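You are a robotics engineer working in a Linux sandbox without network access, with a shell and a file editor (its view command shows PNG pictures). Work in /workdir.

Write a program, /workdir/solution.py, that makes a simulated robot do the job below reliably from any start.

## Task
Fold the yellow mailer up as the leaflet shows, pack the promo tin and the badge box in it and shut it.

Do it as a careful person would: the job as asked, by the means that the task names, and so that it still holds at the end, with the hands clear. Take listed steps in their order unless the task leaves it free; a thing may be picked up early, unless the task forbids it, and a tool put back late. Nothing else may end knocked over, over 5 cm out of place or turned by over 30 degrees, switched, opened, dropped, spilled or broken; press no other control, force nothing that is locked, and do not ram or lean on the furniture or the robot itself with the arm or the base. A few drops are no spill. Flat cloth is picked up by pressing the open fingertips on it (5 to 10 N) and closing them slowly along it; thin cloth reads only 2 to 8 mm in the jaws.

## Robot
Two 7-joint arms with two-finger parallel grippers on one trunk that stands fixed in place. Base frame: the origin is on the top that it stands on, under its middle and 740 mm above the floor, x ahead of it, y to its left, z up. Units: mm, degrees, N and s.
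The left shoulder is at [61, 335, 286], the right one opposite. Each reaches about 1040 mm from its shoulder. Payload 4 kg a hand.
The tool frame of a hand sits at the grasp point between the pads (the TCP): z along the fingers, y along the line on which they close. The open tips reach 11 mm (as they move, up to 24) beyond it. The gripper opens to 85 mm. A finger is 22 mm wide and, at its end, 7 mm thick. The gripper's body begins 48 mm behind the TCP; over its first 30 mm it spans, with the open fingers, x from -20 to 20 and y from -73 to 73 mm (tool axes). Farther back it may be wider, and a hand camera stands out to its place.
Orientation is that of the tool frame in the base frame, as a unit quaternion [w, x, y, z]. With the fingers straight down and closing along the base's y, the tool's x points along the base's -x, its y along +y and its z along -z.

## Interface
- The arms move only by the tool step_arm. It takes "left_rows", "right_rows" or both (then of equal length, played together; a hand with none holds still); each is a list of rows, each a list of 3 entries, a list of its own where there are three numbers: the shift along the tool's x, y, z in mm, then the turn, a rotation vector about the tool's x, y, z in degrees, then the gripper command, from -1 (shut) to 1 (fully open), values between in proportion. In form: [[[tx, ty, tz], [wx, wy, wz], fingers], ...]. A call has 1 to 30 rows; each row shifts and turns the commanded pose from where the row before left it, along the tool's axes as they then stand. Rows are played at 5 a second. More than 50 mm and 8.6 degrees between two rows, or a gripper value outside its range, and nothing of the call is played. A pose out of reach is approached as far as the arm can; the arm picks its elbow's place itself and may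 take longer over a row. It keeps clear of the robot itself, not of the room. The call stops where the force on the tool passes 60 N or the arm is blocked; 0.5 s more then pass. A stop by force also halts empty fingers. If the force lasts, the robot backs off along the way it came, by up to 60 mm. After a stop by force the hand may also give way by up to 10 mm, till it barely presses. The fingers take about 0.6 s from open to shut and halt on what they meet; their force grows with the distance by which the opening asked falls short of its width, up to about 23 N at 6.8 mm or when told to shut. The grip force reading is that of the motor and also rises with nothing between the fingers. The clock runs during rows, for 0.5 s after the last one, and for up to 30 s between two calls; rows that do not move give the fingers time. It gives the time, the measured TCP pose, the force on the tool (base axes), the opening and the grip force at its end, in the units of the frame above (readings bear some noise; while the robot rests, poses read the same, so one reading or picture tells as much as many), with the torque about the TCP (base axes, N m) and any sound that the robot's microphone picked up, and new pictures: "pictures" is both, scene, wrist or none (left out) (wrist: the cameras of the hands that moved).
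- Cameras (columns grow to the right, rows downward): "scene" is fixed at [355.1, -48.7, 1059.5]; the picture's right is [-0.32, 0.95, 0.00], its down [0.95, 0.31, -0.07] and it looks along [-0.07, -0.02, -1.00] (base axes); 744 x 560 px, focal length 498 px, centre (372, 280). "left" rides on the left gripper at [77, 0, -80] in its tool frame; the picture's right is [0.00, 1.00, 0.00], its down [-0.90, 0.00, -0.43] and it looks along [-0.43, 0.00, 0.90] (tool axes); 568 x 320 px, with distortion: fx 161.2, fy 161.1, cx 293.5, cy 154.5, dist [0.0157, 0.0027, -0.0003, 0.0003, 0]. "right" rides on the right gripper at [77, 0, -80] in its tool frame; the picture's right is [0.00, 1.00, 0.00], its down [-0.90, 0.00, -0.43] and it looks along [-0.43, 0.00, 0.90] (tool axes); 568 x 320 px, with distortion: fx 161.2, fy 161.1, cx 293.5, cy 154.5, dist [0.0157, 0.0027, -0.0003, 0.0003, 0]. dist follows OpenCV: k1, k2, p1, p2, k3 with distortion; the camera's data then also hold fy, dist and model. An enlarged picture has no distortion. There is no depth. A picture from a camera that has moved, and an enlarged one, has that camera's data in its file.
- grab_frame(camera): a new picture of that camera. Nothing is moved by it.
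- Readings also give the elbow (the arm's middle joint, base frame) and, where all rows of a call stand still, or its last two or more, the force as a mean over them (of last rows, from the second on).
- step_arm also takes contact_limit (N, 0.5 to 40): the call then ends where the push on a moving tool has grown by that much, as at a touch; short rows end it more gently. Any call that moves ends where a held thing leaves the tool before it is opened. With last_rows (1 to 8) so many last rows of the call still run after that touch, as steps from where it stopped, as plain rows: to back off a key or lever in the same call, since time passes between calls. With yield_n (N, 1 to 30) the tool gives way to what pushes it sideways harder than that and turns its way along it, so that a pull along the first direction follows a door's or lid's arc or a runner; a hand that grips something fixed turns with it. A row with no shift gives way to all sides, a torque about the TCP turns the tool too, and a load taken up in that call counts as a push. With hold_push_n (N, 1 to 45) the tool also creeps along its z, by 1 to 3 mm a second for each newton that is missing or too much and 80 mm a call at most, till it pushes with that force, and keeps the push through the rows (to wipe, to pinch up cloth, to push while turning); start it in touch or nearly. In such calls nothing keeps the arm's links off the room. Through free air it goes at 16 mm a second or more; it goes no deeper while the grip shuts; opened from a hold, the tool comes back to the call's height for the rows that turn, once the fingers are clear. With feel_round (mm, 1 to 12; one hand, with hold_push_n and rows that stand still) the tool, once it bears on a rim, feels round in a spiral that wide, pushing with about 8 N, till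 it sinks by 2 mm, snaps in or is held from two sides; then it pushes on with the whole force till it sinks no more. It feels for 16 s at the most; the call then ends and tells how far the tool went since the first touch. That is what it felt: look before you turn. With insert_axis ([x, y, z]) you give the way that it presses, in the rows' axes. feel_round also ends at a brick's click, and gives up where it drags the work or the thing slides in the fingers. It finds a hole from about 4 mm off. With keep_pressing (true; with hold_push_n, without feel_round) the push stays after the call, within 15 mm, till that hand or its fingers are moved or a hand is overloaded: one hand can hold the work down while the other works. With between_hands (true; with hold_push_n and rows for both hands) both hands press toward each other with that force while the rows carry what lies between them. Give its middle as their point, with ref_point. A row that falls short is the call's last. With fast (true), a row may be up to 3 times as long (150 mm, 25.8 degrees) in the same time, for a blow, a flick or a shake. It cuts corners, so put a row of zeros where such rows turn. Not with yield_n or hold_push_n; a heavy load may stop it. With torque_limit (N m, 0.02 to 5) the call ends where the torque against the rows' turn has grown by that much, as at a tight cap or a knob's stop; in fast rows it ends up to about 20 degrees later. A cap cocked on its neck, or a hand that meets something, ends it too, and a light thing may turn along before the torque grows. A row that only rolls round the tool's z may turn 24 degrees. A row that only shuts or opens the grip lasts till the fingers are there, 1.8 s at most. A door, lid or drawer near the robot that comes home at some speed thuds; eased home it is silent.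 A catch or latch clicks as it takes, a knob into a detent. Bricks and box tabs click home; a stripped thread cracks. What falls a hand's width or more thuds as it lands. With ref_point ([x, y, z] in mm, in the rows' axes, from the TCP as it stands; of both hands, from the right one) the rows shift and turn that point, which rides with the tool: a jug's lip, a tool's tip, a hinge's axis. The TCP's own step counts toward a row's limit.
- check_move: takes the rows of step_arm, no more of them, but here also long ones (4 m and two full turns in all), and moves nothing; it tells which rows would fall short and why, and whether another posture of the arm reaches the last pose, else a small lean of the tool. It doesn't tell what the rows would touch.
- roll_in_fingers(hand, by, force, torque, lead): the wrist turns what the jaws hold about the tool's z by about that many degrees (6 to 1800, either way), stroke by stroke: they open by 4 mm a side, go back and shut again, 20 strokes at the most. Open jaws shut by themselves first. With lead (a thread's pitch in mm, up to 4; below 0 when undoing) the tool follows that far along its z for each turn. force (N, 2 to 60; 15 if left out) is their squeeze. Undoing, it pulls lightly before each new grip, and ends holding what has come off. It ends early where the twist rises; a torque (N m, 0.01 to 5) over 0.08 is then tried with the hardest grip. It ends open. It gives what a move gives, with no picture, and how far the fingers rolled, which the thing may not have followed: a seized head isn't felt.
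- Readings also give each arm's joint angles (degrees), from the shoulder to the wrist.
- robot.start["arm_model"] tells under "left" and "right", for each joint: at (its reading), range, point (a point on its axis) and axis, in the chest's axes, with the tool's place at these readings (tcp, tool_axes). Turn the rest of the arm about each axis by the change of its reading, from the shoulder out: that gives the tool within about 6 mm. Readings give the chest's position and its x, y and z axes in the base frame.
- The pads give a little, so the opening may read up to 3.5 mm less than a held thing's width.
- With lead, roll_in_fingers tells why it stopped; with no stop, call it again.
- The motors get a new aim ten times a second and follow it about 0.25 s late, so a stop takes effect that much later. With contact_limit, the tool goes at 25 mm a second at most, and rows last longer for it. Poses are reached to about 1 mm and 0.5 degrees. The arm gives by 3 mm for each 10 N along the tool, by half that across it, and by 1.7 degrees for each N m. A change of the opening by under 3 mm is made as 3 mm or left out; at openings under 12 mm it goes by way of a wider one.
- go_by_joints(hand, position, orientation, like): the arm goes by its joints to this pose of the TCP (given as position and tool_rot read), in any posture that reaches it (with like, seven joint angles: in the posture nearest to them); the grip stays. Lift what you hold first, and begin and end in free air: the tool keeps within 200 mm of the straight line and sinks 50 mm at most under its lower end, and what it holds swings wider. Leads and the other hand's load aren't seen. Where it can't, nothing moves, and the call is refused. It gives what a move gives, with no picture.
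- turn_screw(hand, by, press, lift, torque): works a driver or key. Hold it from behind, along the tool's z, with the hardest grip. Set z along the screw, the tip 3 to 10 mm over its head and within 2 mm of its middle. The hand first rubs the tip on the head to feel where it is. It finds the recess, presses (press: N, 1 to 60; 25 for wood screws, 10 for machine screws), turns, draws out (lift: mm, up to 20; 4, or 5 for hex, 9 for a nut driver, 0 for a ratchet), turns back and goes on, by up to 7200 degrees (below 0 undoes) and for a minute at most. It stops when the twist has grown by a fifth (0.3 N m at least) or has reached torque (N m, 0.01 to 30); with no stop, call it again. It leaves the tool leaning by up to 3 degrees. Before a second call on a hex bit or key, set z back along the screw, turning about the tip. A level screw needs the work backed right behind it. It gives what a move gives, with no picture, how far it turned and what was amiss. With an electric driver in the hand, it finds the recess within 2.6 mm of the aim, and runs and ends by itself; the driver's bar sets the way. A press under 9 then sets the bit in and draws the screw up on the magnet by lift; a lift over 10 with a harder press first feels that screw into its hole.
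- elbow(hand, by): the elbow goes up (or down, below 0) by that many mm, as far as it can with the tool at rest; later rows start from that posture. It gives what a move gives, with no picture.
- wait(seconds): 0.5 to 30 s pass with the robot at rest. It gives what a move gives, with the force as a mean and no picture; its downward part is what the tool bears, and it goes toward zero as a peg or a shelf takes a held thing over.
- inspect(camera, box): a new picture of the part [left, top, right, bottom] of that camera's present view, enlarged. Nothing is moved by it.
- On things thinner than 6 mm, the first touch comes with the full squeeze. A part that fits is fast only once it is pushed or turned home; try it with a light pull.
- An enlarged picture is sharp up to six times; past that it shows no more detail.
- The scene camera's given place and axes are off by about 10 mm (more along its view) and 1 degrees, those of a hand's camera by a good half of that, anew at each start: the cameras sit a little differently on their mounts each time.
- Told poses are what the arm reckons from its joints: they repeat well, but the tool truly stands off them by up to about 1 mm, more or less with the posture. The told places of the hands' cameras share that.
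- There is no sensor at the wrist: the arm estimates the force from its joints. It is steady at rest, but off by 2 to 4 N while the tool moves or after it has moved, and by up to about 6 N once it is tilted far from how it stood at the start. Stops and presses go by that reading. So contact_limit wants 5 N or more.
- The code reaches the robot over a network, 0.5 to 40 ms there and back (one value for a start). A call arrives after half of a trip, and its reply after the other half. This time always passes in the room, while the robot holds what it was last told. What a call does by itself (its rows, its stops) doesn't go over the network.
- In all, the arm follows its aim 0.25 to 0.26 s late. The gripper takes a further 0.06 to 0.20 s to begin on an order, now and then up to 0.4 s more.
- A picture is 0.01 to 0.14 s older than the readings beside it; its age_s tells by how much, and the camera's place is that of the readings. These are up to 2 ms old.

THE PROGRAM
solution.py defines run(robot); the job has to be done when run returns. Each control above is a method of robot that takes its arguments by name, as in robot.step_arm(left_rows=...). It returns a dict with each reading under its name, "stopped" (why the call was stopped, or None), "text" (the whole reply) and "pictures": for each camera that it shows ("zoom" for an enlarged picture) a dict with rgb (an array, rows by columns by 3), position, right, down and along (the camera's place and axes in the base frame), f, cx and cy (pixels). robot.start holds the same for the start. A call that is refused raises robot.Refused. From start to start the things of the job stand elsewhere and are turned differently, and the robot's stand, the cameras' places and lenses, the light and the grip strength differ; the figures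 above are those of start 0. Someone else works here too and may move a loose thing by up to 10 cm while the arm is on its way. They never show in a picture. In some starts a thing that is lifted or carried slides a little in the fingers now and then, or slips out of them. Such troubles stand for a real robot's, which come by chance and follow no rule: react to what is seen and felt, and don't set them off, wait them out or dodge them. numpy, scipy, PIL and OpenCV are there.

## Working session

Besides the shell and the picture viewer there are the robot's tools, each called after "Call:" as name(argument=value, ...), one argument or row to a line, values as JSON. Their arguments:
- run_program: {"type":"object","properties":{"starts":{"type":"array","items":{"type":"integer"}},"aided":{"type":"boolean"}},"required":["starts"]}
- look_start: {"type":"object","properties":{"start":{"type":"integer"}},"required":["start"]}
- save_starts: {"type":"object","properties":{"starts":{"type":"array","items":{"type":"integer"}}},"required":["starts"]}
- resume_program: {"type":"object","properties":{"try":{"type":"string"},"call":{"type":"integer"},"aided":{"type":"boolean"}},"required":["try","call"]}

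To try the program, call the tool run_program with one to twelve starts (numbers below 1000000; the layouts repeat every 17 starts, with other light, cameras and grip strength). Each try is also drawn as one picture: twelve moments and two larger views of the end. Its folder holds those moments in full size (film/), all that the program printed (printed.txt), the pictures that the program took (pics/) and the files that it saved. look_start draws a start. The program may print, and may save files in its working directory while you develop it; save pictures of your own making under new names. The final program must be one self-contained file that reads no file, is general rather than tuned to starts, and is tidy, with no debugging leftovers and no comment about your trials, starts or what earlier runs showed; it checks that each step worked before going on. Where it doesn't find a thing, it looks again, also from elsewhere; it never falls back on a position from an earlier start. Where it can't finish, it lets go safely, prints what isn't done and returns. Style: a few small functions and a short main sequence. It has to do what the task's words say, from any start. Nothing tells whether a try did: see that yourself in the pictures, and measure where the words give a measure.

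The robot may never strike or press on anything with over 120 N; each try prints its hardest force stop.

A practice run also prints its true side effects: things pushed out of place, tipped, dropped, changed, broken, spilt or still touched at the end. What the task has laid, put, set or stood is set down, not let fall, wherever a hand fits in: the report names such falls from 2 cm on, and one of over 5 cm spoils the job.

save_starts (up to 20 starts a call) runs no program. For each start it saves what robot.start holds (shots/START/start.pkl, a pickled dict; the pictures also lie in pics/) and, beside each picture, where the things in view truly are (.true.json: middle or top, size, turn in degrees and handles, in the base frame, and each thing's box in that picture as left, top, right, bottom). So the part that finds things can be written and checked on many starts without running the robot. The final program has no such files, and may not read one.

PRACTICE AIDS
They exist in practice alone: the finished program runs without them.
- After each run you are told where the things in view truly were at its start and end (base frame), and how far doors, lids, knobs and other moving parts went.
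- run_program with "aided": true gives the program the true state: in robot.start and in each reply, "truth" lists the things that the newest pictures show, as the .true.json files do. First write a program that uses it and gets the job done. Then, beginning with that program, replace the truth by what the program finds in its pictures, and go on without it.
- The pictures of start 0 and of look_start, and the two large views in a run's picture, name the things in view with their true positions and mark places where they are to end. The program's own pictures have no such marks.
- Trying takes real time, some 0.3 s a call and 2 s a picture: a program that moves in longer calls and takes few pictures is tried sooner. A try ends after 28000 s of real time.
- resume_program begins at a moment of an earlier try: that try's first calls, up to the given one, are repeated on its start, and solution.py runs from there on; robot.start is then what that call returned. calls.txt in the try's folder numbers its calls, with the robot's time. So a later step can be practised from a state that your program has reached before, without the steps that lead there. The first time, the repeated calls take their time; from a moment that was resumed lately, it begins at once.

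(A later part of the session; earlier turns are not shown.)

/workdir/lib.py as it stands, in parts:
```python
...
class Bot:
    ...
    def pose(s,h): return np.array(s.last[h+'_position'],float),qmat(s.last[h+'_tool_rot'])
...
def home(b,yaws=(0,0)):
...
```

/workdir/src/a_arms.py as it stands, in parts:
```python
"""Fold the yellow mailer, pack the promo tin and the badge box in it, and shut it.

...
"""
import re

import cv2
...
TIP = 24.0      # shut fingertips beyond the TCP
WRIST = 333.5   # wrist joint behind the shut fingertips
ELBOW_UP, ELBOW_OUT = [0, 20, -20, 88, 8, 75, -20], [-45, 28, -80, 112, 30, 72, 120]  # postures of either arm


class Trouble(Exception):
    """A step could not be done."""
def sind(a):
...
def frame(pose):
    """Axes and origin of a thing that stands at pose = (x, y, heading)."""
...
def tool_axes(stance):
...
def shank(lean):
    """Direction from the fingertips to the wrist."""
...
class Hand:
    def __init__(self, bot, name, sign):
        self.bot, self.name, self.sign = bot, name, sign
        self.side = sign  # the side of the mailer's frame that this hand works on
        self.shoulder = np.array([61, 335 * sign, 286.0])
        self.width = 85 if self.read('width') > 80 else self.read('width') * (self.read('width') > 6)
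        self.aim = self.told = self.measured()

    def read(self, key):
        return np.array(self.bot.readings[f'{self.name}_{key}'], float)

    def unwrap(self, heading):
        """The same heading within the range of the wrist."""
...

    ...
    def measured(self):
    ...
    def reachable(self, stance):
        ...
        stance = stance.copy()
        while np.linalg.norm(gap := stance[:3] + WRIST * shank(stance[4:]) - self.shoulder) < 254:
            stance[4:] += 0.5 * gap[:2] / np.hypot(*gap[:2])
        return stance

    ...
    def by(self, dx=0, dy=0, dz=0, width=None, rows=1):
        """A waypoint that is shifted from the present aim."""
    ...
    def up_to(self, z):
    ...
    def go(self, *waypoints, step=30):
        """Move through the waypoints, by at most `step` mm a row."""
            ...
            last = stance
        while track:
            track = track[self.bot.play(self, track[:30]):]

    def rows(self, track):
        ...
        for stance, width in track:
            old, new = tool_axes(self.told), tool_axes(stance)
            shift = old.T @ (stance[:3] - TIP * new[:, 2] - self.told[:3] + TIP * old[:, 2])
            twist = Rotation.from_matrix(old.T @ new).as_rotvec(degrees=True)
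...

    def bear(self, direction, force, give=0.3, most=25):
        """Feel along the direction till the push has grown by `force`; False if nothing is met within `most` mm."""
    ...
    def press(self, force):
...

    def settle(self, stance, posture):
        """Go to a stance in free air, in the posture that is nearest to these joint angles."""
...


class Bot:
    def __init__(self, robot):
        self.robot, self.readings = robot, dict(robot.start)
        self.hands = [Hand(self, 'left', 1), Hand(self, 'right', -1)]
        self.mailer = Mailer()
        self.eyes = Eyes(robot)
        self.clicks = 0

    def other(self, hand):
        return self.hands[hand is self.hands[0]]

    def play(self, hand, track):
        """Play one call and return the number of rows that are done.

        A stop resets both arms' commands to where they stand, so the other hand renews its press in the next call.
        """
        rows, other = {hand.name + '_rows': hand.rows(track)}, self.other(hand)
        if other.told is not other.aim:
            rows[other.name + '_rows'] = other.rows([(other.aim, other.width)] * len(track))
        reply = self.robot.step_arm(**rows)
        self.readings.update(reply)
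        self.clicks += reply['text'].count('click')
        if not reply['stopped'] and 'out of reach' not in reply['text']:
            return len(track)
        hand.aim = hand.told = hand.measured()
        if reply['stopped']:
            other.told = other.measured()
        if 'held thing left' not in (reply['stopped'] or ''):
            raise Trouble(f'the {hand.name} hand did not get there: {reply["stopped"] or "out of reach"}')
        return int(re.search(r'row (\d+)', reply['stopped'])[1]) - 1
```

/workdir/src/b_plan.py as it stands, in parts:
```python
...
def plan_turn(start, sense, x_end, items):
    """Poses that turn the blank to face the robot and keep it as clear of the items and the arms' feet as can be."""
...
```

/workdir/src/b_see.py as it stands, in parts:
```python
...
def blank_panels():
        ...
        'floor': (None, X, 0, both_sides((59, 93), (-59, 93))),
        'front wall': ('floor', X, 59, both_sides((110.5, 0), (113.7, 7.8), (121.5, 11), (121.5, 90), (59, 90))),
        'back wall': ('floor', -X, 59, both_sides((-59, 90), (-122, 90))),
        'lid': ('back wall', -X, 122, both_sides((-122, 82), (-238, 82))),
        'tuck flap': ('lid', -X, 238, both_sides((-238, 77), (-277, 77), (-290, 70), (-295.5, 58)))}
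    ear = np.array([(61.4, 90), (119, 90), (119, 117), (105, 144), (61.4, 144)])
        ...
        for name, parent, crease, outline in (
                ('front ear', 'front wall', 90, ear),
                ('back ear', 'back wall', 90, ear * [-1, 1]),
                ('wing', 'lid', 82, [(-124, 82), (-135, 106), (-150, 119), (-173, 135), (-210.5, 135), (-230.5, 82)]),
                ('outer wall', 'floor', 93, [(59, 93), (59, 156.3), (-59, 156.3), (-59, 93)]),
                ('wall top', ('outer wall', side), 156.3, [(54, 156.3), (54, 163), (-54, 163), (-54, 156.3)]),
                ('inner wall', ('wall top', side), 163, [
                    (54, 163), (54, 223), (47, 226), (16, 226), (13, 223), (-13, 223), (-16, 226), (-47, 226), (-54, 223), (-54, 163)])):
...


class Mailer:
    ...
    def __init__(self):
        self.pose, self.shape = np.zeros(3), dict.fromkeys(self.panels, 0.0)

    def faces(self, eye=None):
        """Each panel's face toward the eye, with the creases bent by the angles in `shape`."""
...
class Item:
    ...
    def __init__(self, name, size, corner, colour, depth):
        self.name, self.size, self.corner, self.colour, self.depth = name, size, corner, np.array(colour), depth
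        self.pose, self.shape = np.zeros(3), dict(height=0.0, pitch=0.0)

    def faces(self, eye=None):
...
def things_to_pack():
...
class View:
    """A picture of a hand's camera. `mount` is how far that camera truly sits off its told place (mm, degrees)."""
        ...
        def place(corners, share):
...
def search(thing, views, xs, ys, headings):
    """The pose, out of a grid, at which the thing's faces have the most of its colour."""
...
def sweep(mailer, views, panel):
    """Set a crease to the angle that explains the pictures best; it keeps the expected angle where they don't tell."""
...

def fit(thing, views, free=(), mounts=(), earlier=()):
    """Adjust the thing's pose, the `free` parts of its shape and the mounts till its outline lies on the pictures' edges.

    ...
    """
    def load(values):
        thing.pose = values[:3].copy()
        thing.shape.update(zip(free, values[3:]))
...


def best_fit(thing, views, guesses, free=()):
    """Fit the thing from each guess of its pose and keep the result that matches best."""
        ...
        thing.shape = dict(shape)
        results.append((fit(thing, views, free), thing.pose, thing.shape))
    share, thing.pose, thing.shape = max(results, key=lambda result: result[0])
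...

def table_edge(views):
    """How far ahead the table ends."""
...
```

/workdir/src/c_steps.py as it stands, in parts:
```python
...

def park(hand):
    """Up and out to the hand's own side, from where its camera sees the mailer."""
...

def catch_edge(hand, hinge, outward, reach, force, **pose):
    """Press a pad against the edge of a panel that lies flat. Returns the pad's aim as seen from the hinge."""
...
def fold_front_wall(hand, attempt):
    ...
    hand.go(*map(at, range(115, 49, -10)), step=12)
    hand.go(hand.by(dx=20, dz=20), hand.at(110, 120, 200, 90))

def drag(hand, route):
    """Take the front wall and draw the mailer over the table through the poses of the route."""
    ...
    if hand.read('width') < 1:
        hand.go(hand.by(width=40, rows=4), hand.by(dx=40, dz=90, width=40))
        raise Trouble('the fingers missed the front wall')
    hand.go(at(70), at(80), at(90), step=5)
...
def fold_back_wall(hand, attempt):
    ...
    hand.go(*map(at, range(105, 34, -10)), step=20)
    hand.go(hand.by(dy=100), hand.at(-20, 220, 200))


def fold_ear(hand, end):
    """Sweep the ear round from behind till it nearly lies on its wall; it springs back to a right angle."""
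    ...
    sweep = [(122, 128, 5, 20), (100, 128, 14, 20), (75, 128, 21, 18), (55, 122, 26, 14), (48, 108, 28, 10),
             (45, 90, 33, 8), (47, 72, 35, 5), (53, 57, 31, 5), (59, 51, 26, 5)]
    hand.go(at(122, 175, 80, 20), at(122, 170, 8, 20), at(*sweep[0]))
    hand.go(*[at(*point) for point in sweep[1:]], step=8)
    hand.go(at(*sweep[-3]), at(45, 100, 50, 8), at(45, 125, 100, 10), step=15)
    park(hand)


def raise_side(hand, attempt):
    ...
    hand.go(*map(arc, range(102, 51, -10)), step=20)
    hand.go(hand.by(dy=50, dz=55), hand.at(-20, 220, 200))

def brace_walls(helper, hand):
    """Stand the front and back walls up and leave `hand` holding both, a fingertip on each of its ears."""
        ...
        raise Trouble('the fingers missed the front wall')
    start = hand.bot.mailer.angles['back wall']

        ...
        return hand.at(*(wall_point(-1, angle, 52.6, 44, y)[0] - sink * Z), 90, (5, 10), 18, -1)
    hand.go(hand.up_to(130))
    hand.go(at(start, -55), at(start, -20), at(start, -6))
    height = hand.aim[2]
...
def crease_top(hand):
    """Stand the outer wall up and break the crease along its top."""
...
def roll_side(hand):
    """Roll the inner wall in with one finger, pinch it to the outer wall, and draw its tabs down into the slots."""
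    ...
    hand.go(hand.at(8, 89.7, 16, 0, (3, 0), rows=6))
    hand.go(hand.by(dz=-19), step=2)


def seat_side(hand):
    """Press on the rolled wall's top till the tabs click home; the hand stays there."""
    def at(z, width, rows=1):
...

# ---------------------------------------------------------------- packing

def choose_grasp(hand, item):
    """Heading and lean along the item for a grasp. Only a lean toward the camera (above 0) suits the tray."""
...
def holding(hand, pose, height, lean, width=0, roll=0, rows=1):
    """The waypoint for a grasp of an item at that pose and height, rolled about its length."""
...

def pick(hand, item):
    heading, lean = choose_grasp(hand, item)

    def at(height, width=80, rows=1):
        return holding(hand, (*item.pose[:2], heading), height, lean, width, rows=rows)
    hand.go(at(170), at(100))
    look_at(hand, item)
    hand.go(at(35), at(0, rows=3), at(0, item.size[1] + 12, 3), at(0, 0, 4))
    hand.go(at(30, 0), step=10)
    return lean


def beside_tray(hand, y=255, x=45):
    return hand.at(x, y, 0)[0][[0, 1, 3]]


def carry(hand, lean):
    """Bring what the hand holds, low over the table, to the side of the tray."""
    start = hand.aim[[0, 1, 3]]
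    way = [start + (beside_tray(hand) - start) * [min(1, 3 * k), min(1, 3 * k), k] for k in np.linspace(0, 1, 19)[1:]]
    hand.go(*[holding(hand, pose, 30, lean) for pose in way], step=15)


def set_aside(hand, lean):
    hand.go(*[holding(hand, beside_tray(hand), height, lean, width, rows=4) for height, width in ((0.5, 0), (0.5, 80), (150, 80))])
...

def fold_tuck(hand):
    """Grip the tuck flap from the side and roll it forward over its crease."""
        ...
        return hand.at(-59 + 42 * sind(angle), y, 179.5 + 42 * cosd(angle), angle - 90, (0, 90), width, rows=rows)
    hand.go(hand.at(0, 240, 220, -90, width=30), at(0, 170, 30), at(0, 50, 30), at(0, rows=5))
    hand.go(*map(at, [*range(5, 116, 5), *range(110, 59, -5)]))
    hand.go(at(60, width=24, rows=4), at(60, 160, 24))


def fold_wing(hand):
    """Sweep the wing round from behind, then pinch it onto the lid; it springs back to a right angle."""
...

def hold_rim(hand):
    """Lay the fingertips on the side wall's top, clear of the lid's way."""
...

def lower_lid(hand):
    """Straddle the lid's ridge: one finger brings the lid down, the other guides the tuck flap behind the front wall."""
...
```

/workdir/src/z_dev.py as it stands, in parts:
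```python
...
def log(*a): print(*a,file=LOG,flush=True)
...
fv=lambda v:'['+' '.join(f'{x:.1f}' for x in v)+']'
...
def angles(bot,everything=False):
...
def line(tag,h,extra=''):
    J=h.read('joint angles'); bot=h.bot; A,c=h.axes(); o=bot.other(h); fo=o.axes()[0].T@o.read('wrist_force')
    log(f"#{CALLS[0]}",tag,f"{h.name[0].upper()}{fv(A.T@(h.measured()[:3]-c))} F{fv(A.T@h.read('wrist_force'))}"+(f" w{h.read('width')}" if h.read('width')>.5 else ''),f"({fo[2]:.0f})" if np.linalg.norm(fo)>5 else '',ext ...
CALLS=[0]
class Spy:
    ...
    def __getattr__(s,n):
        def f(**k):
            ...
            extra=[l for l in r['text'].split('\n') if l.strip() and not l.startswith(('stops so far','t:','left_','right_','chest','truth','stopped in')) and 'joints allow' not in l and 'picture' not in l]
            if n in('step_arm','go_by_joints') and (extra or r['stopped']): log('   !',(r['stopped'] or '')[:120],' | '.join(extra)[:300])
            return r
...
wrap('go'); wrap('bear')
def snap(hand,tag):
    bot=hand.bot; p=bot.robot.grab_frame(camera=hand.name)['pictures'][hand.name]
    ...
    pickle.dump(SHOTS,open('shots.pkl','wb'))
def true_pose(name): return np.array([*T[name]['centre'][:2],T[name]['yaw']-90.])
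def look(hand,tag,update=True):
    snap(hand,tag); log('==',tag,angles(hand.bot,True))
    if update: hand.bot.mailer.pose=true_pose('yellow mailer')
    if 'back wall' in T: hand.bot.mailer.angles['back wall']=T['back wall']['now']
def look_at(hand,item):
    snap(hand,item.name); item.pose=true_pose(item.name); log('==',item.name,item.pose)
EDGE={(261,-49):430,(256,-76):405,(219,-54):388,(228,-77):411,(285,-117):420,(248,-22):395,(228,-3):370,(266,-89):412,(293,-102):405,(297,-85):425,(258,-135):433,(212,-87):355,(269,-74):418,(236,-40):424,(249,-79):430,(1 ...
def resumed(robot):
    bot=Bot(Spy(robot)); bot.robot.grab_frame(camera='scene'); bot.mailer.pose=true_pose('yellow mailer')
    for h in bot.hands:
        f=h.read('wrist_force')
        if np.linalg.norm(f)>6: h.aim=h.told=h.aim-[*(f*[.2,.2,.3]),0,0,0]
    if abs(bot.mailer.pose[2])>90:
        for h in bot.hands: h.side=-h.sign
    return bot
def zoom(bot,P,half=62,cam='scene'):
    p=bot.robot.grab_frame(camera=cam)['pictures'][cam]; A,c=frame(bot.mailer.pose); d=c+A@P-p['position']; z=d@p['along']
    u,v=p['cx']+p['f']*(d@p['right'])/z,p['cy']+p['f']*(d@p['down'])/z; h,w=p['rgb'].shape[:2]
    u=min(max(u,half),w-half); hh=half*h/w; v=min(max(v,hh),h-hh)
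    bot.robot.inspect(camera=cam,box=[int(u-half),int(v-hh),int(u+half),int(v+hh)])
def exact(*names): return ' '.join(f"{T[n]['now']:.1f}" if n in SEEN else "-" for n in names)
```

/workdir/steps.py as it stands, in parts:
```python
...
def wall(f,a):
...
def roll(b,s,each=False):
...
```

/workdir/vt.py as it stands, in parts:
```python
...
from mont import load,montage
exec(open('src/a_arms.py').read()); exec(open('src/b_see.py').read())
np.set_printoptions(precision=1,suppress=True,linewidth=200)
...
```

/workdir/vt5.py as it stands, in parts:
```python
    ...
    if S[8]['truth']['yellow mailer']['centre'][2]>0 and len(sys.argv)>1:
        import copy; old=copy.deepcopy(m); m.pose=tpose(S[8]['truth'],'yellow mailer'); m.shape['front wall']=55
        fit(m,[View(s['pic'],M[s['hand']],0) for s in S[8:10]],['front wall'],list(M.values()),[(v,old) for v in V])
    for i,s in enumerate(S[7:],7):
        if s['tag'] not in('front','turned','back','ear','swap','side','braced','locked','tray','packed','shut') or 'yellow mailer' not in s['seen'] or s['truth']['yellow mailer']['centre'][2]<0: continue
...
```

```bash
cd /workdir && cp -r src old/src_0750 && python3 - <<'E'
p='src/a_arms.py'; s=open(p).read()
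s=s.replace("import re\n","import copy\nimport re\n")
s=s.replace("""ELBOW_UP, ELBOW_OUT = [0, 20, -20, 88, 8, 75, -20], [-45, 28, -80, 112, 30, 72, 120]  # postures of either arm
""","""BASE = (0, 0, 0)  # the robot's own frame, as a pose
""")
s=s.replace("""        self.aim = self.told = self.measured()

    def read(self""","""        self.aim = self.told = self.measured()
        self.mount = np.zeros(6)  # how far its camera sits off the told place
        self.spot = self.load = None  # where it holds the mailer down; the item that it carries

    def read(self""")
s=s.replace("""    def unwrap(self""","""    def view(self):
        picture = self.bot.robot.grab_frame(camera=self.name)['pictures'][self.name]
        return View(picture, self.mount, self.read('width'))

    def unwrap(self""")
s=s.replace("self.shoulder) < 254:","self.shoulder) < 258:")
s=s.replace("""        while track:
            track = track[self.bot.play(self, track[:30]):]
""","""        for _ in range(len(track) // 30 + 6):
            track = track[self.bot.play(self, track[:30]):]
            if not track:
                return
        raise Trouble(f'the {self.name} hand does not get on')
""")
s=s.replace("""            old, new = tool_axes(self.told), tool_axes(stance)
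""","""            old, new = tool_axes(self.told), tool_axes(stance)
""")
a=s.index("    def settle("); b=s.index("class Bot:")
s=s[:a]+'''    def home(self):
        """Go to a posture from which the wrist can turn both ways."""
        stance = self.at(420, 260 * self.sign, 250, on=BASE)[0]
        orientation = np.roll(Rotation.from_matrix(tool_axes(stance)).as_quat(), 1)
        self.bot.readings.update(self.bot.robot.go_by_joints(
            hand=self.name, position=(stance[:3] + TIP * Z).tolist(), orientation=orientation.tolist(),
            like=[0, 20, -20, 88, 8, 75, -20]))
        self.aim = self.told = self.measured()


'''+s[b:]
a=s.index("class Bot:")
s=s[:a]+'''class Bot:
    def __init__(self, robot):
        self.robot, self.readings = robot, dict(robot.start)
        self.hands = [Hand(self, 'left', 1), Hand(self, 'right', -1)]
        self.mailer, self.items = Mailer(), things_to_pack()
        self.table_edge, self.clicks = None, 0

    def other(self, hand):
        return self.hands[hand is self.hands[0]]

    def play(self, hand, track):
        """Play one call and return the number of rows that are done.

        A stop resets both arms' commands to where they stand, so the other hand renews its press in the next call.
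        """
        rows, other = {hand.name + '_rows': hand.rows(track)}, self.other(hand)
        if other.told is not other.aim:
            rows[other.name + '_rows'] = other.rows([(other.aim, other.width)] * len(track))
        try:
            reply = self.robot.step_arm(**rows)
        except self.robot.Refused as refusal:
            reply = dict(text='', stopped=str(refusal))
        self.readings.update(reply)
        self.clicks += reply['text'].count('click')
        short = re.search(r'out of reach.*?row (\\d+)(.*)', reply['text'])
        if not reply['stopped'] and not short:
            return len(track)
        hand.aim = hand.told = hand.measured()
        if not reply['stopped']:
            self.readings.update(self.robot.elbow(hand=hand.name, by=-60 if 'joint 7' in short[2] else 80))
            return int(short[1]) - 1
        other.told = other.measured()
        if 'held thing left' in reply['stopped']:
            done = int(re.search(r'row (\\d+)', reply['stopped'])[1]) - 1
            if track[done][1] > 0:  # the open fingers only brushed the card
                return done
        raise Trouble(f'the {hand.name} hand was {reply["stopped"]}')
'''
open(p,'w').write(s)

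p='src/b_see.py'; s=open(p).read()
s=s.replace("""        self.pose, self.shape = np.zeros(3), dict.fromkeys(self.panels, 0.0)
""","""        self.pose, self.shape = np.zeros(3), dict.fromkeys(self.panels, 0.0)
        self.loose = set()  # the creases that are bent and can still move
""")
s=s.replace("""        self.pose, self.shape = np.zeros(3), dict(height=0.0, pitch=0.0)
""","""        self.pose, self.shape, self.loose = np.zeros(3), dict(height=0.0, pitch=0.0), set()
""")
s=s.replace("def fit(thing, views, free=(), mounts=(), earlier=()):","def fit(thing, views, mounts=(), earlier=()):").replace("the `free` parts of its shape","the loose parts of its shape")
s=s.replace("    def load(values):\n        thing.pose","    free = sorted(thing.loose, key=str)\n\n    def load(values):\n        thing.pose")
s=s.replace("def best_fit(thing, views, guesses, free=()):","def best_fit(thing, views, guesses):").replace("fit(thing, views, free), thing.pose","fit(thing, views), thing.pose")
open(p,'w').write(s)

p='src/c_steps.py'; s=open(p).read()
a=s.index("def park(hand):"); b=s.index("def catch_edge(")
s=s[:a]+s[b:]
s=s.replace("def fold_ear(hand, end):","def fold_ear(hand, attempt, end):").replace("(59, 51, 26, 5)]","(59 + attempt, 51, 26, 5)]")
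s=s.replace("""    hand.go(at(*sweep[-3]), at(45, 100, 50, 8), at(45, 125, 100, 10), step=15)
    park(hand)
""","""    hand.go(at(*sweep[-3]), at(45, 100, 50, 8), at(45, 125, 100, 10), step=15)
""")
s=s.replace("hand.go(hand.by(dy=100), hand.at(-20, 220, 200))","hand.go(hand.by(dy=100))").replace("hand.go(hand.by(dy=50, dz=55), hand.at(-20, 220, 200))","hand.go(hand.by(dy=50, dz=55))")
s=s.replace("hand.go(hand.by(dx=20, dz=20), hand.at(110, 120, 200, 90))","hand.go(hand.by(dx=20, dz=20))")
s=s.replace("""        hand.go(hand.by(width=40, rows=4), hand.by(dx=40, dz=90, width=40))
""","")
s=s.replace("hand.bot.mailer.angles['back wall']","hand.bot.mailer.shape['back wall']")
s=s.replace("    hand.go(hand.up_to(130))\n","    hand.spot = None\n    hand.go(hand.up_to(130))\n")
a=s.index("    hand.go(hand.by(dz=-19), step=2)"); b=s.index("# ---------------------------------------------------------------- packing")
s=s[:a]+"""    hand.go(hand.by(dz=-19), step=2)
    hand.go(hand.at(8, 89.7, 14, 0, (3, 0), 18, rows=4), *[hand.at(8, 99, z, 0, (3, 0), 50, -1, 4) for z in (25, 95)])


"""+s[b:]
a=s.index("def pick(hand, item):"); b=s.index("def beside_tray(")
s=s[:a]+'''def pick(hand, item):
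    """Come down on the item, looking at it on the way, and lift it. Returns the hand's lean."""
    def at(height, width=80, rows=1):
        return holding(hand, (*item.pose[:2], heading + off_heading(item.pose[2], heading, 180)), height, lean, width, rows=rows)
    for _ in range(5):
        heading, lean = choose_grasp(hand, item)
        hand.go(hand.up_to(110), at(170), at(100))
        if look_at(hand, item) < 15:
            hand.go(at(35))
            if look_at(hand, item) < 5:
                break
    else:
        raise Trouble(f'the {item.name} does not stay put')
    hand.go(at(25), at(0, rows=3), at(0, item.size[1] + 12, 3), at(0, 0, 4))
    if abs(hand.read('width') - item.size[1]) > 5:
        raise Trouble(f'the fingers missed the {item.name}')
    hand.load = item, lean
    hand.go(at(30, 0), step=10)
    return lean


'''+s[b:]
a=s.index("def set_aside("); b=s.index("def fold_tuck(")
s=s[:a]+'''def set_aside(hand):
    """Put what the hand carries on the table beside the tray."""
    (item, lean), hand.load = hand.load, None
    if hand.read('width') > item.size[1] - 8:
        item.pose = beside_tray(hand)
        over = max(30, hand.aim[2], 95 * (np.linalg.norm(hand.aim[:2] - hand.bot.mailer.pose[:2]) < 150))
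        hand.go(hand.up_to(over), holding(hand, item.pose, over, lean), holding(hand, item.pose, 16, lean), step=12)
        hand.bear(-Z, 4, give=0.8, most=18)
    hand.go(hand.by(width=80, rows=4), hand.by(dz=110, width=80))


def put_in(hand, ahead):
    """Set the item down by the side wall, inner edge first: upright, the open hand would not fit there.

    The item's middle is `ahead` of the grasp.
    """
    item, lean = hand.load
    half = item.size[1] / 2

    def at(y, height, width=0, roll=18, rows=1, x=-3):
        return holding(hand, beside_tray(hand, y, x - ahead), height, lean, width, roll * hand.side, rows)
    y, low, wide = 69 - half, 3.5 + half * sind(18), 2 * half + 12
    hand.go(at(175, 45, x=25), at(150, 84, x=20), at(y - 23, 84, x=15), at(y - 23, 82), step=12)
    hand.go(at(y, low), step=6)
    hand.go(at(y, low, wide, rows=5))
    hand.load = None
    hand.go(at(y - 23, 82, wide, rows=6), at(30, 130, wide, 0, x=30))


# ---------------------------------------------------------------- shutting

'''+s[b:]
a=s.index("def hold_rim("); b=s.index("def lower_lid(")
s=s[:a]+s[b:]
s=s.replace("def fold_tuck(hand):","def fold_tuck(hand, attempt):").replace("def fold_wing(hand):","def fold_wing(hand, attempt):").replace("def lower_lid(hand):","def lower_lid(hand, attempt):")
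s=s.replace("""    hand.go(hand.at(0, 240, 220, -90, width=30), at(0, 170, 30), at(0, 50, 30), at(0, rows=5))
    hand.go(*map(at, [*range(5, 116, 5), *range(110, 59, -5)]))
""","""    start = max(0, hand.bot.mailer.shape['tuck flap'])
    hand.go(hand.at(0, 240, 220, -90, width=30), at(start, 170, 30), at(start, 50, 30), at(start, rows=5))
    hand.go(*map(at, [*np.arange(start + 5, 116, 5), *range(110, 59, -5)]))
""")
open(p,'w').write(s)
E
cat > src/b_look.py <<'E'


# ---------------------------------------------------------------- looking and holding

SPOTS = {  # where shut fingers hold the mailer down: their way there, heading, lean and force
    'blank': ([(-30, 15, 150), (-30, 15, 25), (-30, 15, 8)], 170, (0, 5), 42),
    'front corner': ([(33, 70, 150), (33, 70, 25), (33, 70, 8)], 0, (15, 0), 30),
    'between ears': ([(0, 62, 150), (0, 62, 25), (0, 62, 8)], 0, (0, 9), 28),
    'floor': ([(0, 45, 150), (0, 45, 25), (0, 45, 8)], 0, (0, 5), 28),
    'wall top': ([(6, 89, 110), (6, 89, 85), (6, 89, 72)], 0, (3, 0), 35),
    'between items': ([(70, 200, 130), (70, 0, 95), (38, 0, 78), (20, 0, 40), (14, 0, 20), (14, 0, 9)], 0, (15, 10), 35),
    'rim': ([(5, 170, 122), (5, 120, 100), (5, 89, 92), (5, 89, 81)], -90, (0, 85), 25)}


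def off_heading(heading, other, period=360):
    return (heading - other + period / 2) % period - period / 2


def park(hand):
    """Up and out to the hand's own side, from where its camera sees the mailer."""
    turned = hand.side != hand.sign
    hand.go(hand.up_to(170), hand.at(-20, 220, 200) if turned else hand.at(350, 300 * hand.sign, 250, on=BASE))


def release(hand):
    if hand.spot:
        (way, yaw, lean, _), hand.spot = SPOTS[hand.spot], None
        hand.go(hand.at(*way[-1], yaw, lean, rows=3), *[hand.at(*point, yaw, lean) for point in way[-2::-1]])
        park(hand)


def hold(hand, spot):
    """Hold the mailer down with this hand alone, and see with the other one that it is still in its place."""
    if hand.spot != spot:
        bot, (way, yaw, lean, force) = hand.bot, SPOTS[spot]
        for each in bot.hands:
            release(each)
        hand.spot = spot
        hand.go(*[hand.at(*point, yaw, lean) for point in way[:-1]], hand.at(*way[-1], yaw, lean, rows=3))
        hand.press(force)
        if look(bot.other(hand)) > 12 or not hand.spot:
            raise Trouble('the mailer has moved')


def let_go(bot):
    """Set down what is carried and draw both hands back."""
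    for hand in sorted(bot.hands, key=lambda hand: bool(hand.spot)):
        for _ in range(2):
            try:
                if hand.load:
                    set_aside(hand)
                elif hand.spot:
                    release(hand)
                elif np.linalg.norm(hand.aim[:2] - bot.mailer.pose[:2]) < 200 or hand.aim[2] < 100:
                    opened = max(hand.width, hand.read('width') + 12)
                    hand.go(hand.by(width=min(85, opened), rows=4))
                    hand.go((hand.aim + [*(90 * shank(hand.aim[4:])), 0, 0, 0], hand.width, 1), step=12)
                park(hand)
                break
            except Trouble:
                continue


def overview(hand, z):
    """Pictures of the whole table, with the camera turned three ways."""
    views = []
    for x, y, heading in ((260, 30, -90), (285, 0, 0), (250, 250, 90)):
        hand.go(hand.at(x, y * hand.sign - 40, z, heading * hand.sign, on=BASE))
        views.append(hand.view())
    return views


def find_anywhere(thing, views):
    """Search the whole table for a thing; returns how well it matches."""
    if thing.name == 'mailer':
        grids = [(range(100, 441, 20), range(-260, 261, 20), range(first, first + 60, 6)) for first in range(-180, 180, 60)]
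    else:
        grids = [(range(-20, 461, 10), range(first, first + 310, 10), range(0, 180, 20)) for first in (-450, -150, 150)]
    return best_fit(thing, views, [search(thing, views, *grid) for grid in grids])


def follow(thing, views, headings):
    """Find a thing again at its last place, or else near it; False if it isn't there."""
    last, shape = thing.pose.copy(), dict(thing.shape)
    if fit(thing, views) > 0.7:
        return True
    thing.pose, thing.shape = last, dict(shape)
    near = search(thing, views, *(last[:2, None] + np.arange(-120, 121, 8)), last[2] + np.array(headings))
    if best_fit(thing, views, [last, near]) > 0.5:
        return True
    thing.pose, thing.shape = last, shape
    return False


def look_round(hand, thing):
    """With both hands free, search for a thing from high above."""
    let_go(hand.bot)
    hand.go(hand.up_to(310))
    heading, share = thing.pose[2], find_anywhere(thing, overview(hand, 310))
    thing.pose[2] = heading + off_heading(thing.pose[2], heading)
    park(hand)
    if share < 0.4:
        raise Trouble(f'the {thing.name} is nowhere to be seen')


def look(hand, creases=None):
    """Measure the mailer anew, with the creases that should now have the given angles. Returns how far it has moved."""
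    mailer, creases = hand.bot.mailer, creases or {}
    last = mailer.pose.copy()
    mailer.shape.update(creases)
    mailer.loose |= set(creases)
    for lost in (False, True):
        if lost:
            look_round(hand, mailer)
        views = [hand.view()]
        for crease in [*creases] * 2:
            sweep(mailer, views, crease)
        if follow(mailer, views, range(-36, 37, 6)):
            return np.linalg.norm(mailer.pose[:2] - last[:2])
    raise Trouble('the mailer does not look as it should')


def look_at(hand, item):
    """Measure an item on the table anew. Returns how far it has moved."""
    last = item.pose.copy()
    item.shape, item.loose = dict(height=0.0, pitch=0.0), set()
    if not follow(item, [hand.view()], range(-90, 90, 10)):
        look_round(hand, item)
        return np.inf
    return np.linalg.norm(item.pose[:2] - last[:2]) + 0.5 * abs(off_heading(item.pose[2], last[2], 180))
E
cat > src/d_job.py <<'E'


# ---------------------------------------------------------------- the job

def insist(bot, act, check):
    """Act till the check is passed; after trouble both hands draw back first."""
    reason = 'it did not take'
    for attempt in range(4):
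        try:
            act(attempt)
        except Trouble as trouble:
            reason = trouble
            let_go(bot)
        if check():
            return
    raise Trouble(reason)


def fold(hand, spot, motion, creases, least):
    """Work a motion while the other hand holds at `spot`, till the first of the creases stays at `least` degrees."""
    def act(attempt):
        hold(hand.bot.other(hand), spot)
        motion(hand, attempt)
        park(hand)

    def check():
        look(hand, creases)
        return hand.bot.mailer.shape[next(iter(creases))] >= least
    insist(hand.bot, act, check)


def survey(bot):
    """Find the things and the table's edge, and learn from the blank how the cameras truly sit."""
    views = []
    for hand in bot.hands:
        hand.home()
    for z in (240, 310):
        for hand in bot.hands:
            views += overview(hand, z)
            park(hand)
        if find_anywhere(bot.mailer, views) > 0.15 and fit(bot.mailer, views, [hand.mount for hand in bot.hands]) > 0.6:
            break
        for hand in bot.hands:
            hand.mount[:] = 0
    else:
        raise Trouble('the mailer is nowhere to be seen')
    bot.first_sight = [(view, copy.deepcopy(bot.mailer)) for view in views]
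    bot.table_edge = table_edge(views[1::3])
    for hand, item in zip(bot.hands, bot.items):
        if find_anywhere(item, views) < 0.4:
            look_round(hand, item)


def fold_front_and_back(bot):
    """Fold the front wall, turn the blank by it till the lid hangs over the table's edge, and fold the back wall."""
    mailer, sense = bot.mailer, 1 if bot.mailer.pose[2] > 0 else -1
    other, hand = bot.hands[::sense]
    x_end = min(325, bot.table_edge - 88)

    def turn_blank(attempt):
        release(other)
        other.go(other.at(330, 330 * other.sign, 250, -150 * other.sign, on=BASE))
        look(hand)
        drag(hand, plan_turn(mailer.pose, sense, x_end, bot.items))
        face_robot(True)
        for each in (hand, other):
            park(each)

    def face_robot(turned):
        for each in bot.hands:
            each.side = -each.sign if turned else each.sign

    def is_turned():
        look(hand)
        face_robot(abs(off_heading(mailer.pose[2], 180)) < 12 and abs(mailer.pose[0] - x_end) < 30)
        return hand.side != hand.sign
    fold(hand, 'blank', fold_front_wall, {'front wall': 55}, 38)
    insist(bot, turn_blank, is_turned)
    fit(mailer, [each.view() for each in bot.hands], [each.mount for each in bot.hands], bot.first_sight)
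    fold(bot.hands[1], 'front corner', fold_back_wall, {'back wall': 47}, 32)


def fold_ears(bot):
    for hand, spot in zip(bot.hands[::-1], ('front corner', 'between ears')):
        for end, ear in ((-1, 'back ear'), (1, 'front ear')):
            fold(hand, spot, lambda hand, attempt: fold_ear(hand, attempt, end), {(ear, hand.side): 85}, 60)


def raise_sides(bot):
    for hand, spot in zip(bot.hands, ('between ears', 'floor')):
        fold(hand, spot, raise_side, {('outer wall', hand.side): 48, ('inner wall', hand.side): 20}, 28)


def lock_side(hand, first):
    """Roll one side wall in. For the first, the other hand keeps the front and back walls upright."""
    bot, other = hand.bot, hand.bot.other(hand)
    upright = dict.fromkeys([('outer wall', hand.side), ('wall top', hand.side), ('inner wall', hand.side), 'front wall',
                             'back wall', ('front ear', hand.side), ('back ear', hand.side)], 90)

    def act(attempt):
        hold(other, 'floor' if first else 'wall top')
        if first:
            brace_walls(hand, other)
            look(hand, {'back wall': 88, 'front wall': 88, 'lid': -1})
            if min(bot.mailer.shape['back wall'], bot.mailer.shape['front wall']) < 75:
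                raise Trouble('the front and back walls do not stand up')
        clicks = bot.clicks
        crease_top(hand)
        roll_side(hand)
        hand.go(hand.at(6, 89, 90, 0, (3, 0), rows=4), hand.at(6, 89, 72, 0, (3, 0), rows=2))
        hand.press(35)
        hand.spot = 'wall top'
        if bot.clicks < clicks + 2:
            raise Trouble('the tabs did not click')
        other.spot = None
        park(other)
        release(hand)

    def check():
        look(hand, dict([*upright.items()][:5]))
        return min(bot.mailer.shape[crease] for crease in [*upright][0:5:2]) > 72
    insist(bot, act, check)
    bot.mailer.shape.update(upright)
    bot.mailer.loose -= set(upright)


def lock_sides(bot):
    lock_side(bot.hands[1], True)
    lock_side(bot.hands[0], False)


def grasp_offset(hand):
    """How far the carried item's middle is ahead of the grasp, or None if it no longer lies level in the fingers."""
    item, lean = hand.load
    stance = hand.measured()
    axes = tool_axes(stance) @ tool_axes([0, 0, 0, 0, lean, 0]).T
    item.pose, item.loose = np.array([*stance[:2], np.degrees(np.arctan2(axes[1, 0], axes[0, 0]))]), {'height', 'pitch'}
    pitch = -np.degrees(np.arcsin(axes[2, 0]))
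    height = stance[2] - 1 - 11 * sind(abs(lean))
    item.shape = dict(height=height, pitch=pitch)
    share = fit(item, [hand.view()])
    if share > 0.6 and abs(item.shape['pitch'] - pitch) < 7 and abs(item.shape['height'] - height) < 6:
        return (item.pose[:2] - stance[:2]) @ axes[:2, 0]


def pack(bot, item):
    mailer = bot.mailer

    def act(attempt):
        for _ in range(5):
            hand = bot.hands[int(item.pose[1] < mailer.pose[1])]
            lean = pick(hand, item)
            carry(hand, lean)
            look(bot.other(hand))
            ahead = grasp_offset(hand) if hand.load and lean > 0 else None
            if ahead is not None and abs(ahead) < 15:
                put_in(hand, ahead)
                item.pose = beside_tray(hand, 45, -3)
                return park(hand)
            if hand.load:
                set_aside(hand)
        raise Trouble(f'the {item.name} does not sit well in the fingers')

    def is_packed():
        look(bot.hands[0])
        item.shape, item.loose = dict(height=3.0, pitch=0.0), set()
        views = [hand.view() for hand in bot.hands]
        inside = search(item, views, *(mailer.pose[:2, None] + np.arange(-70, 71, 5)), range(0, 180, 10))
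        last = item.pose
        if best_fit(item, views, [inside]) > 0.3:
            axes, origin = frame(mailer.pose)
            if (abs((item.faces()[0] - origin) @ axes)[:, :2] < [61, 88]).all():
                return True
        item.pose = last
        return False
    insist(bot, act, is_packed)


def fold_flaps(bot):
    left, right = bot.hands
    fold(right, 'between items', fold_tuck, {'tuck flap': 57}, 35)
    for hand in (right, left):
        fold(hand, 'between items', fold_wing, {('wing', hand.side): 92}, 70)


def shut(bot):
    def act(attempt):
        hold(bot.hands[0], 'rim')
        lower_lid(bot.hands[1], attempt)
        park(bot.hands[1])
        release(bot.hands[0])

    def is_shut():
        look(bot.hands[1], {'lid': 90, 'tuck flap': 89})
        return bot.mailer.shape['lid'] > 80 and bot.mailer.shape['tuck flap'] > 70
    insist(bot, act, is_shut)


def run(robot):
    bot = Bot(robot)
    tin, box = bot.items
    steps = [('find the things', survey), ('fold the front and back walls', fold_front_and_back), ('fold the ears', fold_ears),
             ('raise the side walls', raise_sides), ('roll the side walls in', lock_sides),
             ('pack the promo tin', lambda bot: pack(bot, tin)), ('pack the badge box', lambda bot: pack(bot, box)),
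             ('fold the tuck flap and the wings', fold_flaps), ('shut the lid', shut)]
    for done, (_, step) in enumerate(steps):
        try:
            step(bot)
        except (Trouble, robot.Refused) as trouble:
            let_go(bot)
            print(f'Stopped: {trouble}. Not done: ' + '; '.join(name for name, _ in steps[done:]) + '.')
            return
    print('The mailer is folded, packed and shut.')
E
python3 - <<'E'
p='/workdir/src/z_dev.py'; s=open(p).read()
a=s.index("def snap(hand,tag):")
s=s[:a]+'''def true_pose(name): return np.array([*T[name]['centre'][:2],T[name]['yaw']-90.])
def tname(k): return k if isinstance(k,str) else ('right ' if k[1]>0 else 'left ')+k[0].replace('wing','lid wing')
def ab(n): return ''.join(w[0] for w in n.split()) if ' ' in n else n
_view=Hand.view
def view(hand):
    v=_view(hand); bot=hand.bot; p=v.picture; f=sys._getframe(1)
    while f.f_code.co_name.startswith('<'): f=f.f_back
    SHOTS.append(dict(tag=f.f_code.co_name,hand=hand.name,pic={**p,'rgb':cv2.imencode('.png',p['rgb'])[1].tobytes()},truth=dict(T),seen=set(SEEN),call=CALLS[0],width=hand.read('width'),mount=hand.mount.copy(),
        state=[(t.pose.copy(),dict(t.shape),set(t.loose)) for t in (bot.mailer,*bot.items)]))
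    pickle.dump(SHOTS[-1],open(f'shot{len(SHOTS)-1:03d}.pkl','wb'))
    return v
Hand.view=view
_fit=fit
def fit(thing,views,*a):
    q=_fit(thing,views,*a); n='yellow mailer' if thing.name=='mailer' else thing.name; o=''
    if n in SEEN:
        d=thing.pose-true_pose(n); d[2]=off_heading(d[2],0,360 if thing.name=='mailer' else 180); o='err'+fv(d)
    else: o='at'+fv(thing.pose)
    for k in sorted(thing.loose,key=str):
        t=T.get(tname(k),{}).get('now'); o+=f" {ab(tname(k))}{thing.shape[k]:.0f}"+(f"/{t:.0f}" if t is not None and tname(k) in SEEN and abs(t-thing.shape[k])>5 else '')
    if q>.2 or len(views)<3: log(f'== #{CALLS[0]} shot{len(SHOTS)-1} {thing.name} q{q:.2f}',o)
    return q
_let_go=let_go
def let_go(bot):
    log('LET GO',repr(sys.exc_info()[1])); _let_go(bot)
_insist=insist
def insist(bot,act,check):
    log('CHECKPOINT',CALLS[0],sys._getframe(1).f_code.co_name)
    pickle.dump(dict(things=[(t.pose,t.shape,t.loose) for t in (bot.mailer,*bot.items)],hands=[(h.side,h.mount,h.spot,h.aim,h.width) for h in bot.hands],edge=bot.table_edge),open(f'state{CALLS[0]}.pkl','wb'))
    def checked():
        r=check()
        if not r: log('CHECK FAILED')
        return r
    _insist(bot,act,checked)
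def resumed(robot,path):
    import base64
    bot=Bot(Spy(robot)); S=pickle.loads(base64.b64decode(path)); bot.table_edge=S['edge']
    for t,st in zip((bot.mailer,*bot.items),S['things']): t.pose,t.shape,t.loose=st
    for h,st in zip(bot.hands,S['hands']): h.side,h.mount,h.spot,h.aim,h.width=st; h.told=h.aim
    return bot
def zoom(bot,P,half=62,cam='scene'):
    p=bot.robot.grab_frame(camera=cam)['pictures'][cam]; A,c=frame(bot.mailer.pose); d=c+A@P-p['position']; z=d@p['along']
    u,v=p['cx']+p['f']*(d@p['right'])/z,p['cy']+p['f']*(d@p['down'])/z; h,w=p['rgb'].shape[:2]
    u=min(max(u,half),w-half); hh=half*h/w; v=min(max(v,hh),h-hh)
    bot.robot.inspect(camera=cam,box=[int(u-half),int(v-hh),int(u+half),int(v+hh)])
def exact(*names): return ' '.join(f"{T[n]['now']:.1f}" if n in SEEN else "-" for n in names)
_run=run
def run(robot): _run(Spy(robot))
'''
s=s.replace("if n in('step_arm','go_by_joints')","if n in('step_arm','go_by_joints','elbow')")
s=s.replace("if abs(J[6])>155 or h.read('elbow')[2]<450 else","if abs(J[6])>168 or abs(J[0])>150 or h.read('elbow')[2]<130 else")
open(p,'w').write(s)
E
cat > mk.sh <<'E'
# sh mk.sh [final | exp file]
S="src/a_arms.py src/b_see.py src/b_look.py src/b_plan.py src/c_steps.py src/d_job.py"
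if [ "$1" = final ]; then cat $S > solution.py; else cat $S src/z_dev.py $1 > solution.py; fi; python3 -c "import ast;ast.parse(open('solution.py').read())"
E
sh mk.sh; python3 -m pyflakes solution.py 2>&1 | head
```

```text
python3.13: No module named pyflakes
```

Call:
run_program(
  starts=[23,25],
  aided=true,
)

```text
start 23: the program ran to its end; ended at 443 s after 202 calls; force stops 0; side effects: none; picture: runs/053_start23/film.png
truly, at the start (base frame, mm): yellow mailer middle [228.0, -3.0, 2.0], turned 60.0 degrees; promo tin middle [242.0, 349.0, 10.0], turned 56.0 degrees; yellow mailer inside top [224.0, -1.0, 3.0], turned 60.0 degrees; badge box middle [252.0, -270.0, 10.0], turned -103.0 degrees; yellow mailer front wall middle [306.0, -48.0, 2.0], turned to 0.0 degrees (shut 90.0, open 0.0); yellow mailer left front ear middle [248.0, -148.0, 2.0], turned to -0.0 degrees (shut 90.0, open 0.0); yellow mailer right front ear middle [363.0, 54.0, 2.0], turned to -0.0 degrees (shut 90.0, open 0.0); yellow mailer right inner wall middle [324.0, 166.0, 2.0], turned to 0.0 degrees (shut 90.0, open 0.0); yellow mailer right wall top middle [307.0, 136.0, 2.0], turned to 0.0 degrees (shut 90.0, open 0.0); yellow mailer right outer wall middle [290.0, 106.0, 2.0], turned to -0.0 degrees (shut 90.0, open 0.0); yellow mailer left outer wall middle [166.0, -111.0, 2.0], turned to -0.0 degrees (shut 90.0, open 0.0); yellow mailer right back ear middle [208.0, 142.0, 2.0], turned to 0.0 degrees (shut 90.0, open 0.0); yellow mailer left wall top middle [149.0, -142.0, 2.0], turned to 0.0 degrees (shut 90.0, open 0.0); yellow mailer left inner wall middle [132.0, -171.0, 2.0], turned to 0.0 degrees (shut 90.0, open 0.0); yellow mailer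 back wall middle [149.0, 42.0, 2.0], turned to -0.0 degrees (shut 90.0, open 0.0); green patch lead middle [243.0, 440.0, 3.0]
truly, at the end (base frame, mm): yellow mailer middle [278.0, 26.0, 41.0], turned -93.0 degrees; promo tin middle [242.0, 349.0, 10.0], turned 56.0 degrees; yellow mailer inside top [282.0, 26.0, 39.0], turned -93.0 degrees; badge box middle [252.0, -270.0, 10.0], turned -103.0 degrees; yellow mailer left inner wall middle [340.0, 172.0, 102.0], turned to 18.9 degrees (shut 90.0, open 0.0); yellow mailer right inner wall middle [324.0, -128.0, 101.0], turned to 19.9 degrees (shut 90.0, open 0.0); yellow mailer left wall top middle [318.0, 162.0, 78.0], turned to 4.6 degrees (shut 90.0, open 0.0); yellow mailer right wall top middle [304.0, -114.0, 77.0], turned to 2.2 degrees (shut 90.0, open 0.0); yellow mailer left front ear middle [267.0, 116.0, 108.0], turned to 92.1 degrees (shut 90.0, open 0.0); yellow mailer right front ear middle [258.0, -65.0, 108.0], turned to 86.3 degrees (shut 90.0, open 0.0); yellow mailer left outer wall middle [299.0, 140.0, 58.0], turned to 48.0 degrees (shut 90.0, open 0.0); yellow mailer right outer wall middle [288.0, -89.0, 58.0], turned to 47.3 degrees (shut 90.0, open 0.0); yellow mailer left back ear middle [357.0, 116.0, 27.0], turned to 80.6 degrees (shut 90.0, open 0.0); yellow mailer right back ear middle [347.0, -71.0, 28.0], turned to 82.1 degrees (shut 90.0, open 0.0); yellow mailer front wall middle [237.0, 28.0, 111.0], turned to 53.4 degrees (shut 90.0, open 0.0); yellow mailer left lid wing middle [448.0, 123.0, 1.0], turned to -0.8 degrees (shut 90.0, open 0.0)
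truly, parts that move: yellow mailer front wall turns from 90 (shut) to 0 (open) degrees: 0 at the start, 0 to 112.2 on the way, 53.4 at the end; yellow mailer left front ear turns from 90 (shut) to 0 (open) degrees: -0 at the start, -2.6 to 157.5 on the way, 92.1 at the end; yellow mailer right front ear turns from 90 (shut) to 0 (open) degrees: -0 at the start, -0 to 170.1 on the way, 86.3 at the end; yellow mailer right inner wall turns from 90 (shut) to 0 (open) degrees: 0 at the start, 0 to 47.6 on the way, 19.9 at the end; yellow mailer right wall top turns from 90 (shut) to 0 (open) degrees: 0 at the start, 0 to 10.7 on the way, 2.2 at the end; yellow mailer right outer wall turns from 90 (shut) to 0 (open) degrees: -0 at the start, -0.1 to 104.7 on the way, 47.3 at the end; yellow mailer left outer wall turns from 90 (shut) to 0 (open) degrees: -0 at the start, -0 to 105.9 on the way, 48 at the end; yellow mailer right back ear turns from 90 (shut) to 0 (open) degrees: 0 at the start, 0 to 162.6 on the way, 82.1 at the end
Stopped: the mailer is nowhere to be seen. Not done: roll the side walls in; pack the promo tin; pack the badge box; fold the tuck flap and the wings; shut the lid.

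start 25: the program ran to its end; ended at 729 s after 321 calls; force stops 0; side effects: none; picture: runs/053_start25/film.png
truly, at the start (base frame, mm): yellow mailer middle [293.0, -102.0, 2.0], turned 115.0 degrees; promo tin middle [41.0, 164.0, 10.0], turned 179.0 degrees; yellow mailer inside top [289.0, -103.0, 3.0], turned 115.0 degrees; badge box middle [287.0, -382.0, 10.0], turned 43.0 degrees; yellow mailer front wall middle [375.0, -63.0, 2.0], turned to 0.0 degrees (shut 90.0, open 0.0); yellow mailer left inner wall middle [375.0, -277.0, 2.0], turned to 0.0 degrees (shut 90.0, open 0.0); yellow mailer left front ear middle [423.0, -169.0, 2.0], turned to -0.0 degrees (shut 90.0, open 0.0); yellow mailer left wall top middle [361.0, -246.0, 2.0], turned to 0.0 degrees (shut 90.0, open 0.0); yellow mailer right front ear middle [324.0, 41.0, 2.0], turned to -0.0 degrees (shut 90.0, open 0.0); yellow mailer left outer wall middle [346.0, -215.0, 2.0], turned to -0.0 degrees (shut 90.0, open 0.0); yellow mailer left back ear middle [261.0, -245.0, 2.0], turned to 0.0 degrees (shut 90.0, open 0.0)
truly, at the end (base frame, mm): yellow mailer middle [334.0, -11.0, 2.0], turned -88.0 degrees; promo tin middle [334.0, 32.0, 13.0], turned 93.0 degrees; yellow mailer inside top [338.0, -11.0, 3.0], turned -88.0 degrees; badge box middle [330.0, -53.0, 13.0], turned -86.0 degrees; yellow mailer left wall top middle [330.0, 79.0, 64.0], turned to 93.0 degrees (shut 90.0, open 0.0); yellow mailer right wall top middle [337.0, -101.0, 64.0], turned to 92.0 degrees (shut 90.0, open 0.0); yellow mailer left outer wall middle [330.0, 83.0, 33.0], turned to 89.6 degrees (shut 90.0, open 0.0); yellow mailer right outer wall middle [337.0, -104.0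, 33.0], turned to 89.6 degrees (shut 90.0, open 0.0); yellow mailer left lid wing middle [331.0, 71.0, 39.0], turned to 91.7 degrees (shut 90.0, open 0.0); yellow mailer right lid wing middle [337.0, -92.0, 39.0], turned to 91.7 degrees (shut 90.0, open 0.0); yellow mailer left inner wall middle [330.0, 76.0, 33.0], turned to 86.4 degrees (shut 90.0, open 0.0); yellow mailer right back ear middle [369.0, -100.0, 31.0], turned to 89.5 degrees (shut 90.0, open 0.0); yellow mailer right inner wall middle [337.0, -97.0, 33.0], turned to 87.3 degrees (shut 90.0, open 0.0); yellow mailer lid middle [334.0, -11.0, 62.0], turned to 91.1 degrees (shut 90.0, open 0.0); yellow mailer back wall middle [392.0, -9.0, 33.0], turned to 91.1 degrees (shut 90.0, open 0.0); green patch lead middle [293.0, 390.0, 3.0]
truly, parts that move: yellow mailer front wall turns from 90 (shut) to 0 (open) degrees: 0 at the start, 0 to 116.8 on the way, 89.3 at the end; yellow mailer left inner wall turns from 90 (shut) to 0 (open) degrees: 0 at the start, 0 to 110.5 on the way, 86.4 at the end; yellow mailer left front ear turns from 90 (shut) to 0 (open) degrees: -0 at the start, -0 to 172 on the way, 89.5 at the end; yellow mailer left wall top turns from 90 (shut) to 0 (open) degrees: 0 at the start, 0 to 94.1 on the way, 93 at the end; yellow mailer right front ear turns from 90 (shut) to 0 (open) degrees: -0 at the start, -0 to 172 on the way, 89.5 at the end; yellow mailer left outer wall turns from 90 (shut) to 0 (open) degrees: -0 at the start, -0 to 106 on the way, 89.6 at the end; yellow mailer left back ear turns from 90 (shut) to 0 (open) degrees: 0 at the start, 0 to 163.3 on the way, 89.5 at the end; yellow mailer right inner wall turns from 90 (shut) to 0 (open) degrees: 0 at the start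, 0 to 109.7 on the way, 87.3 at the end
The mailer is folded, packed and shut.
```

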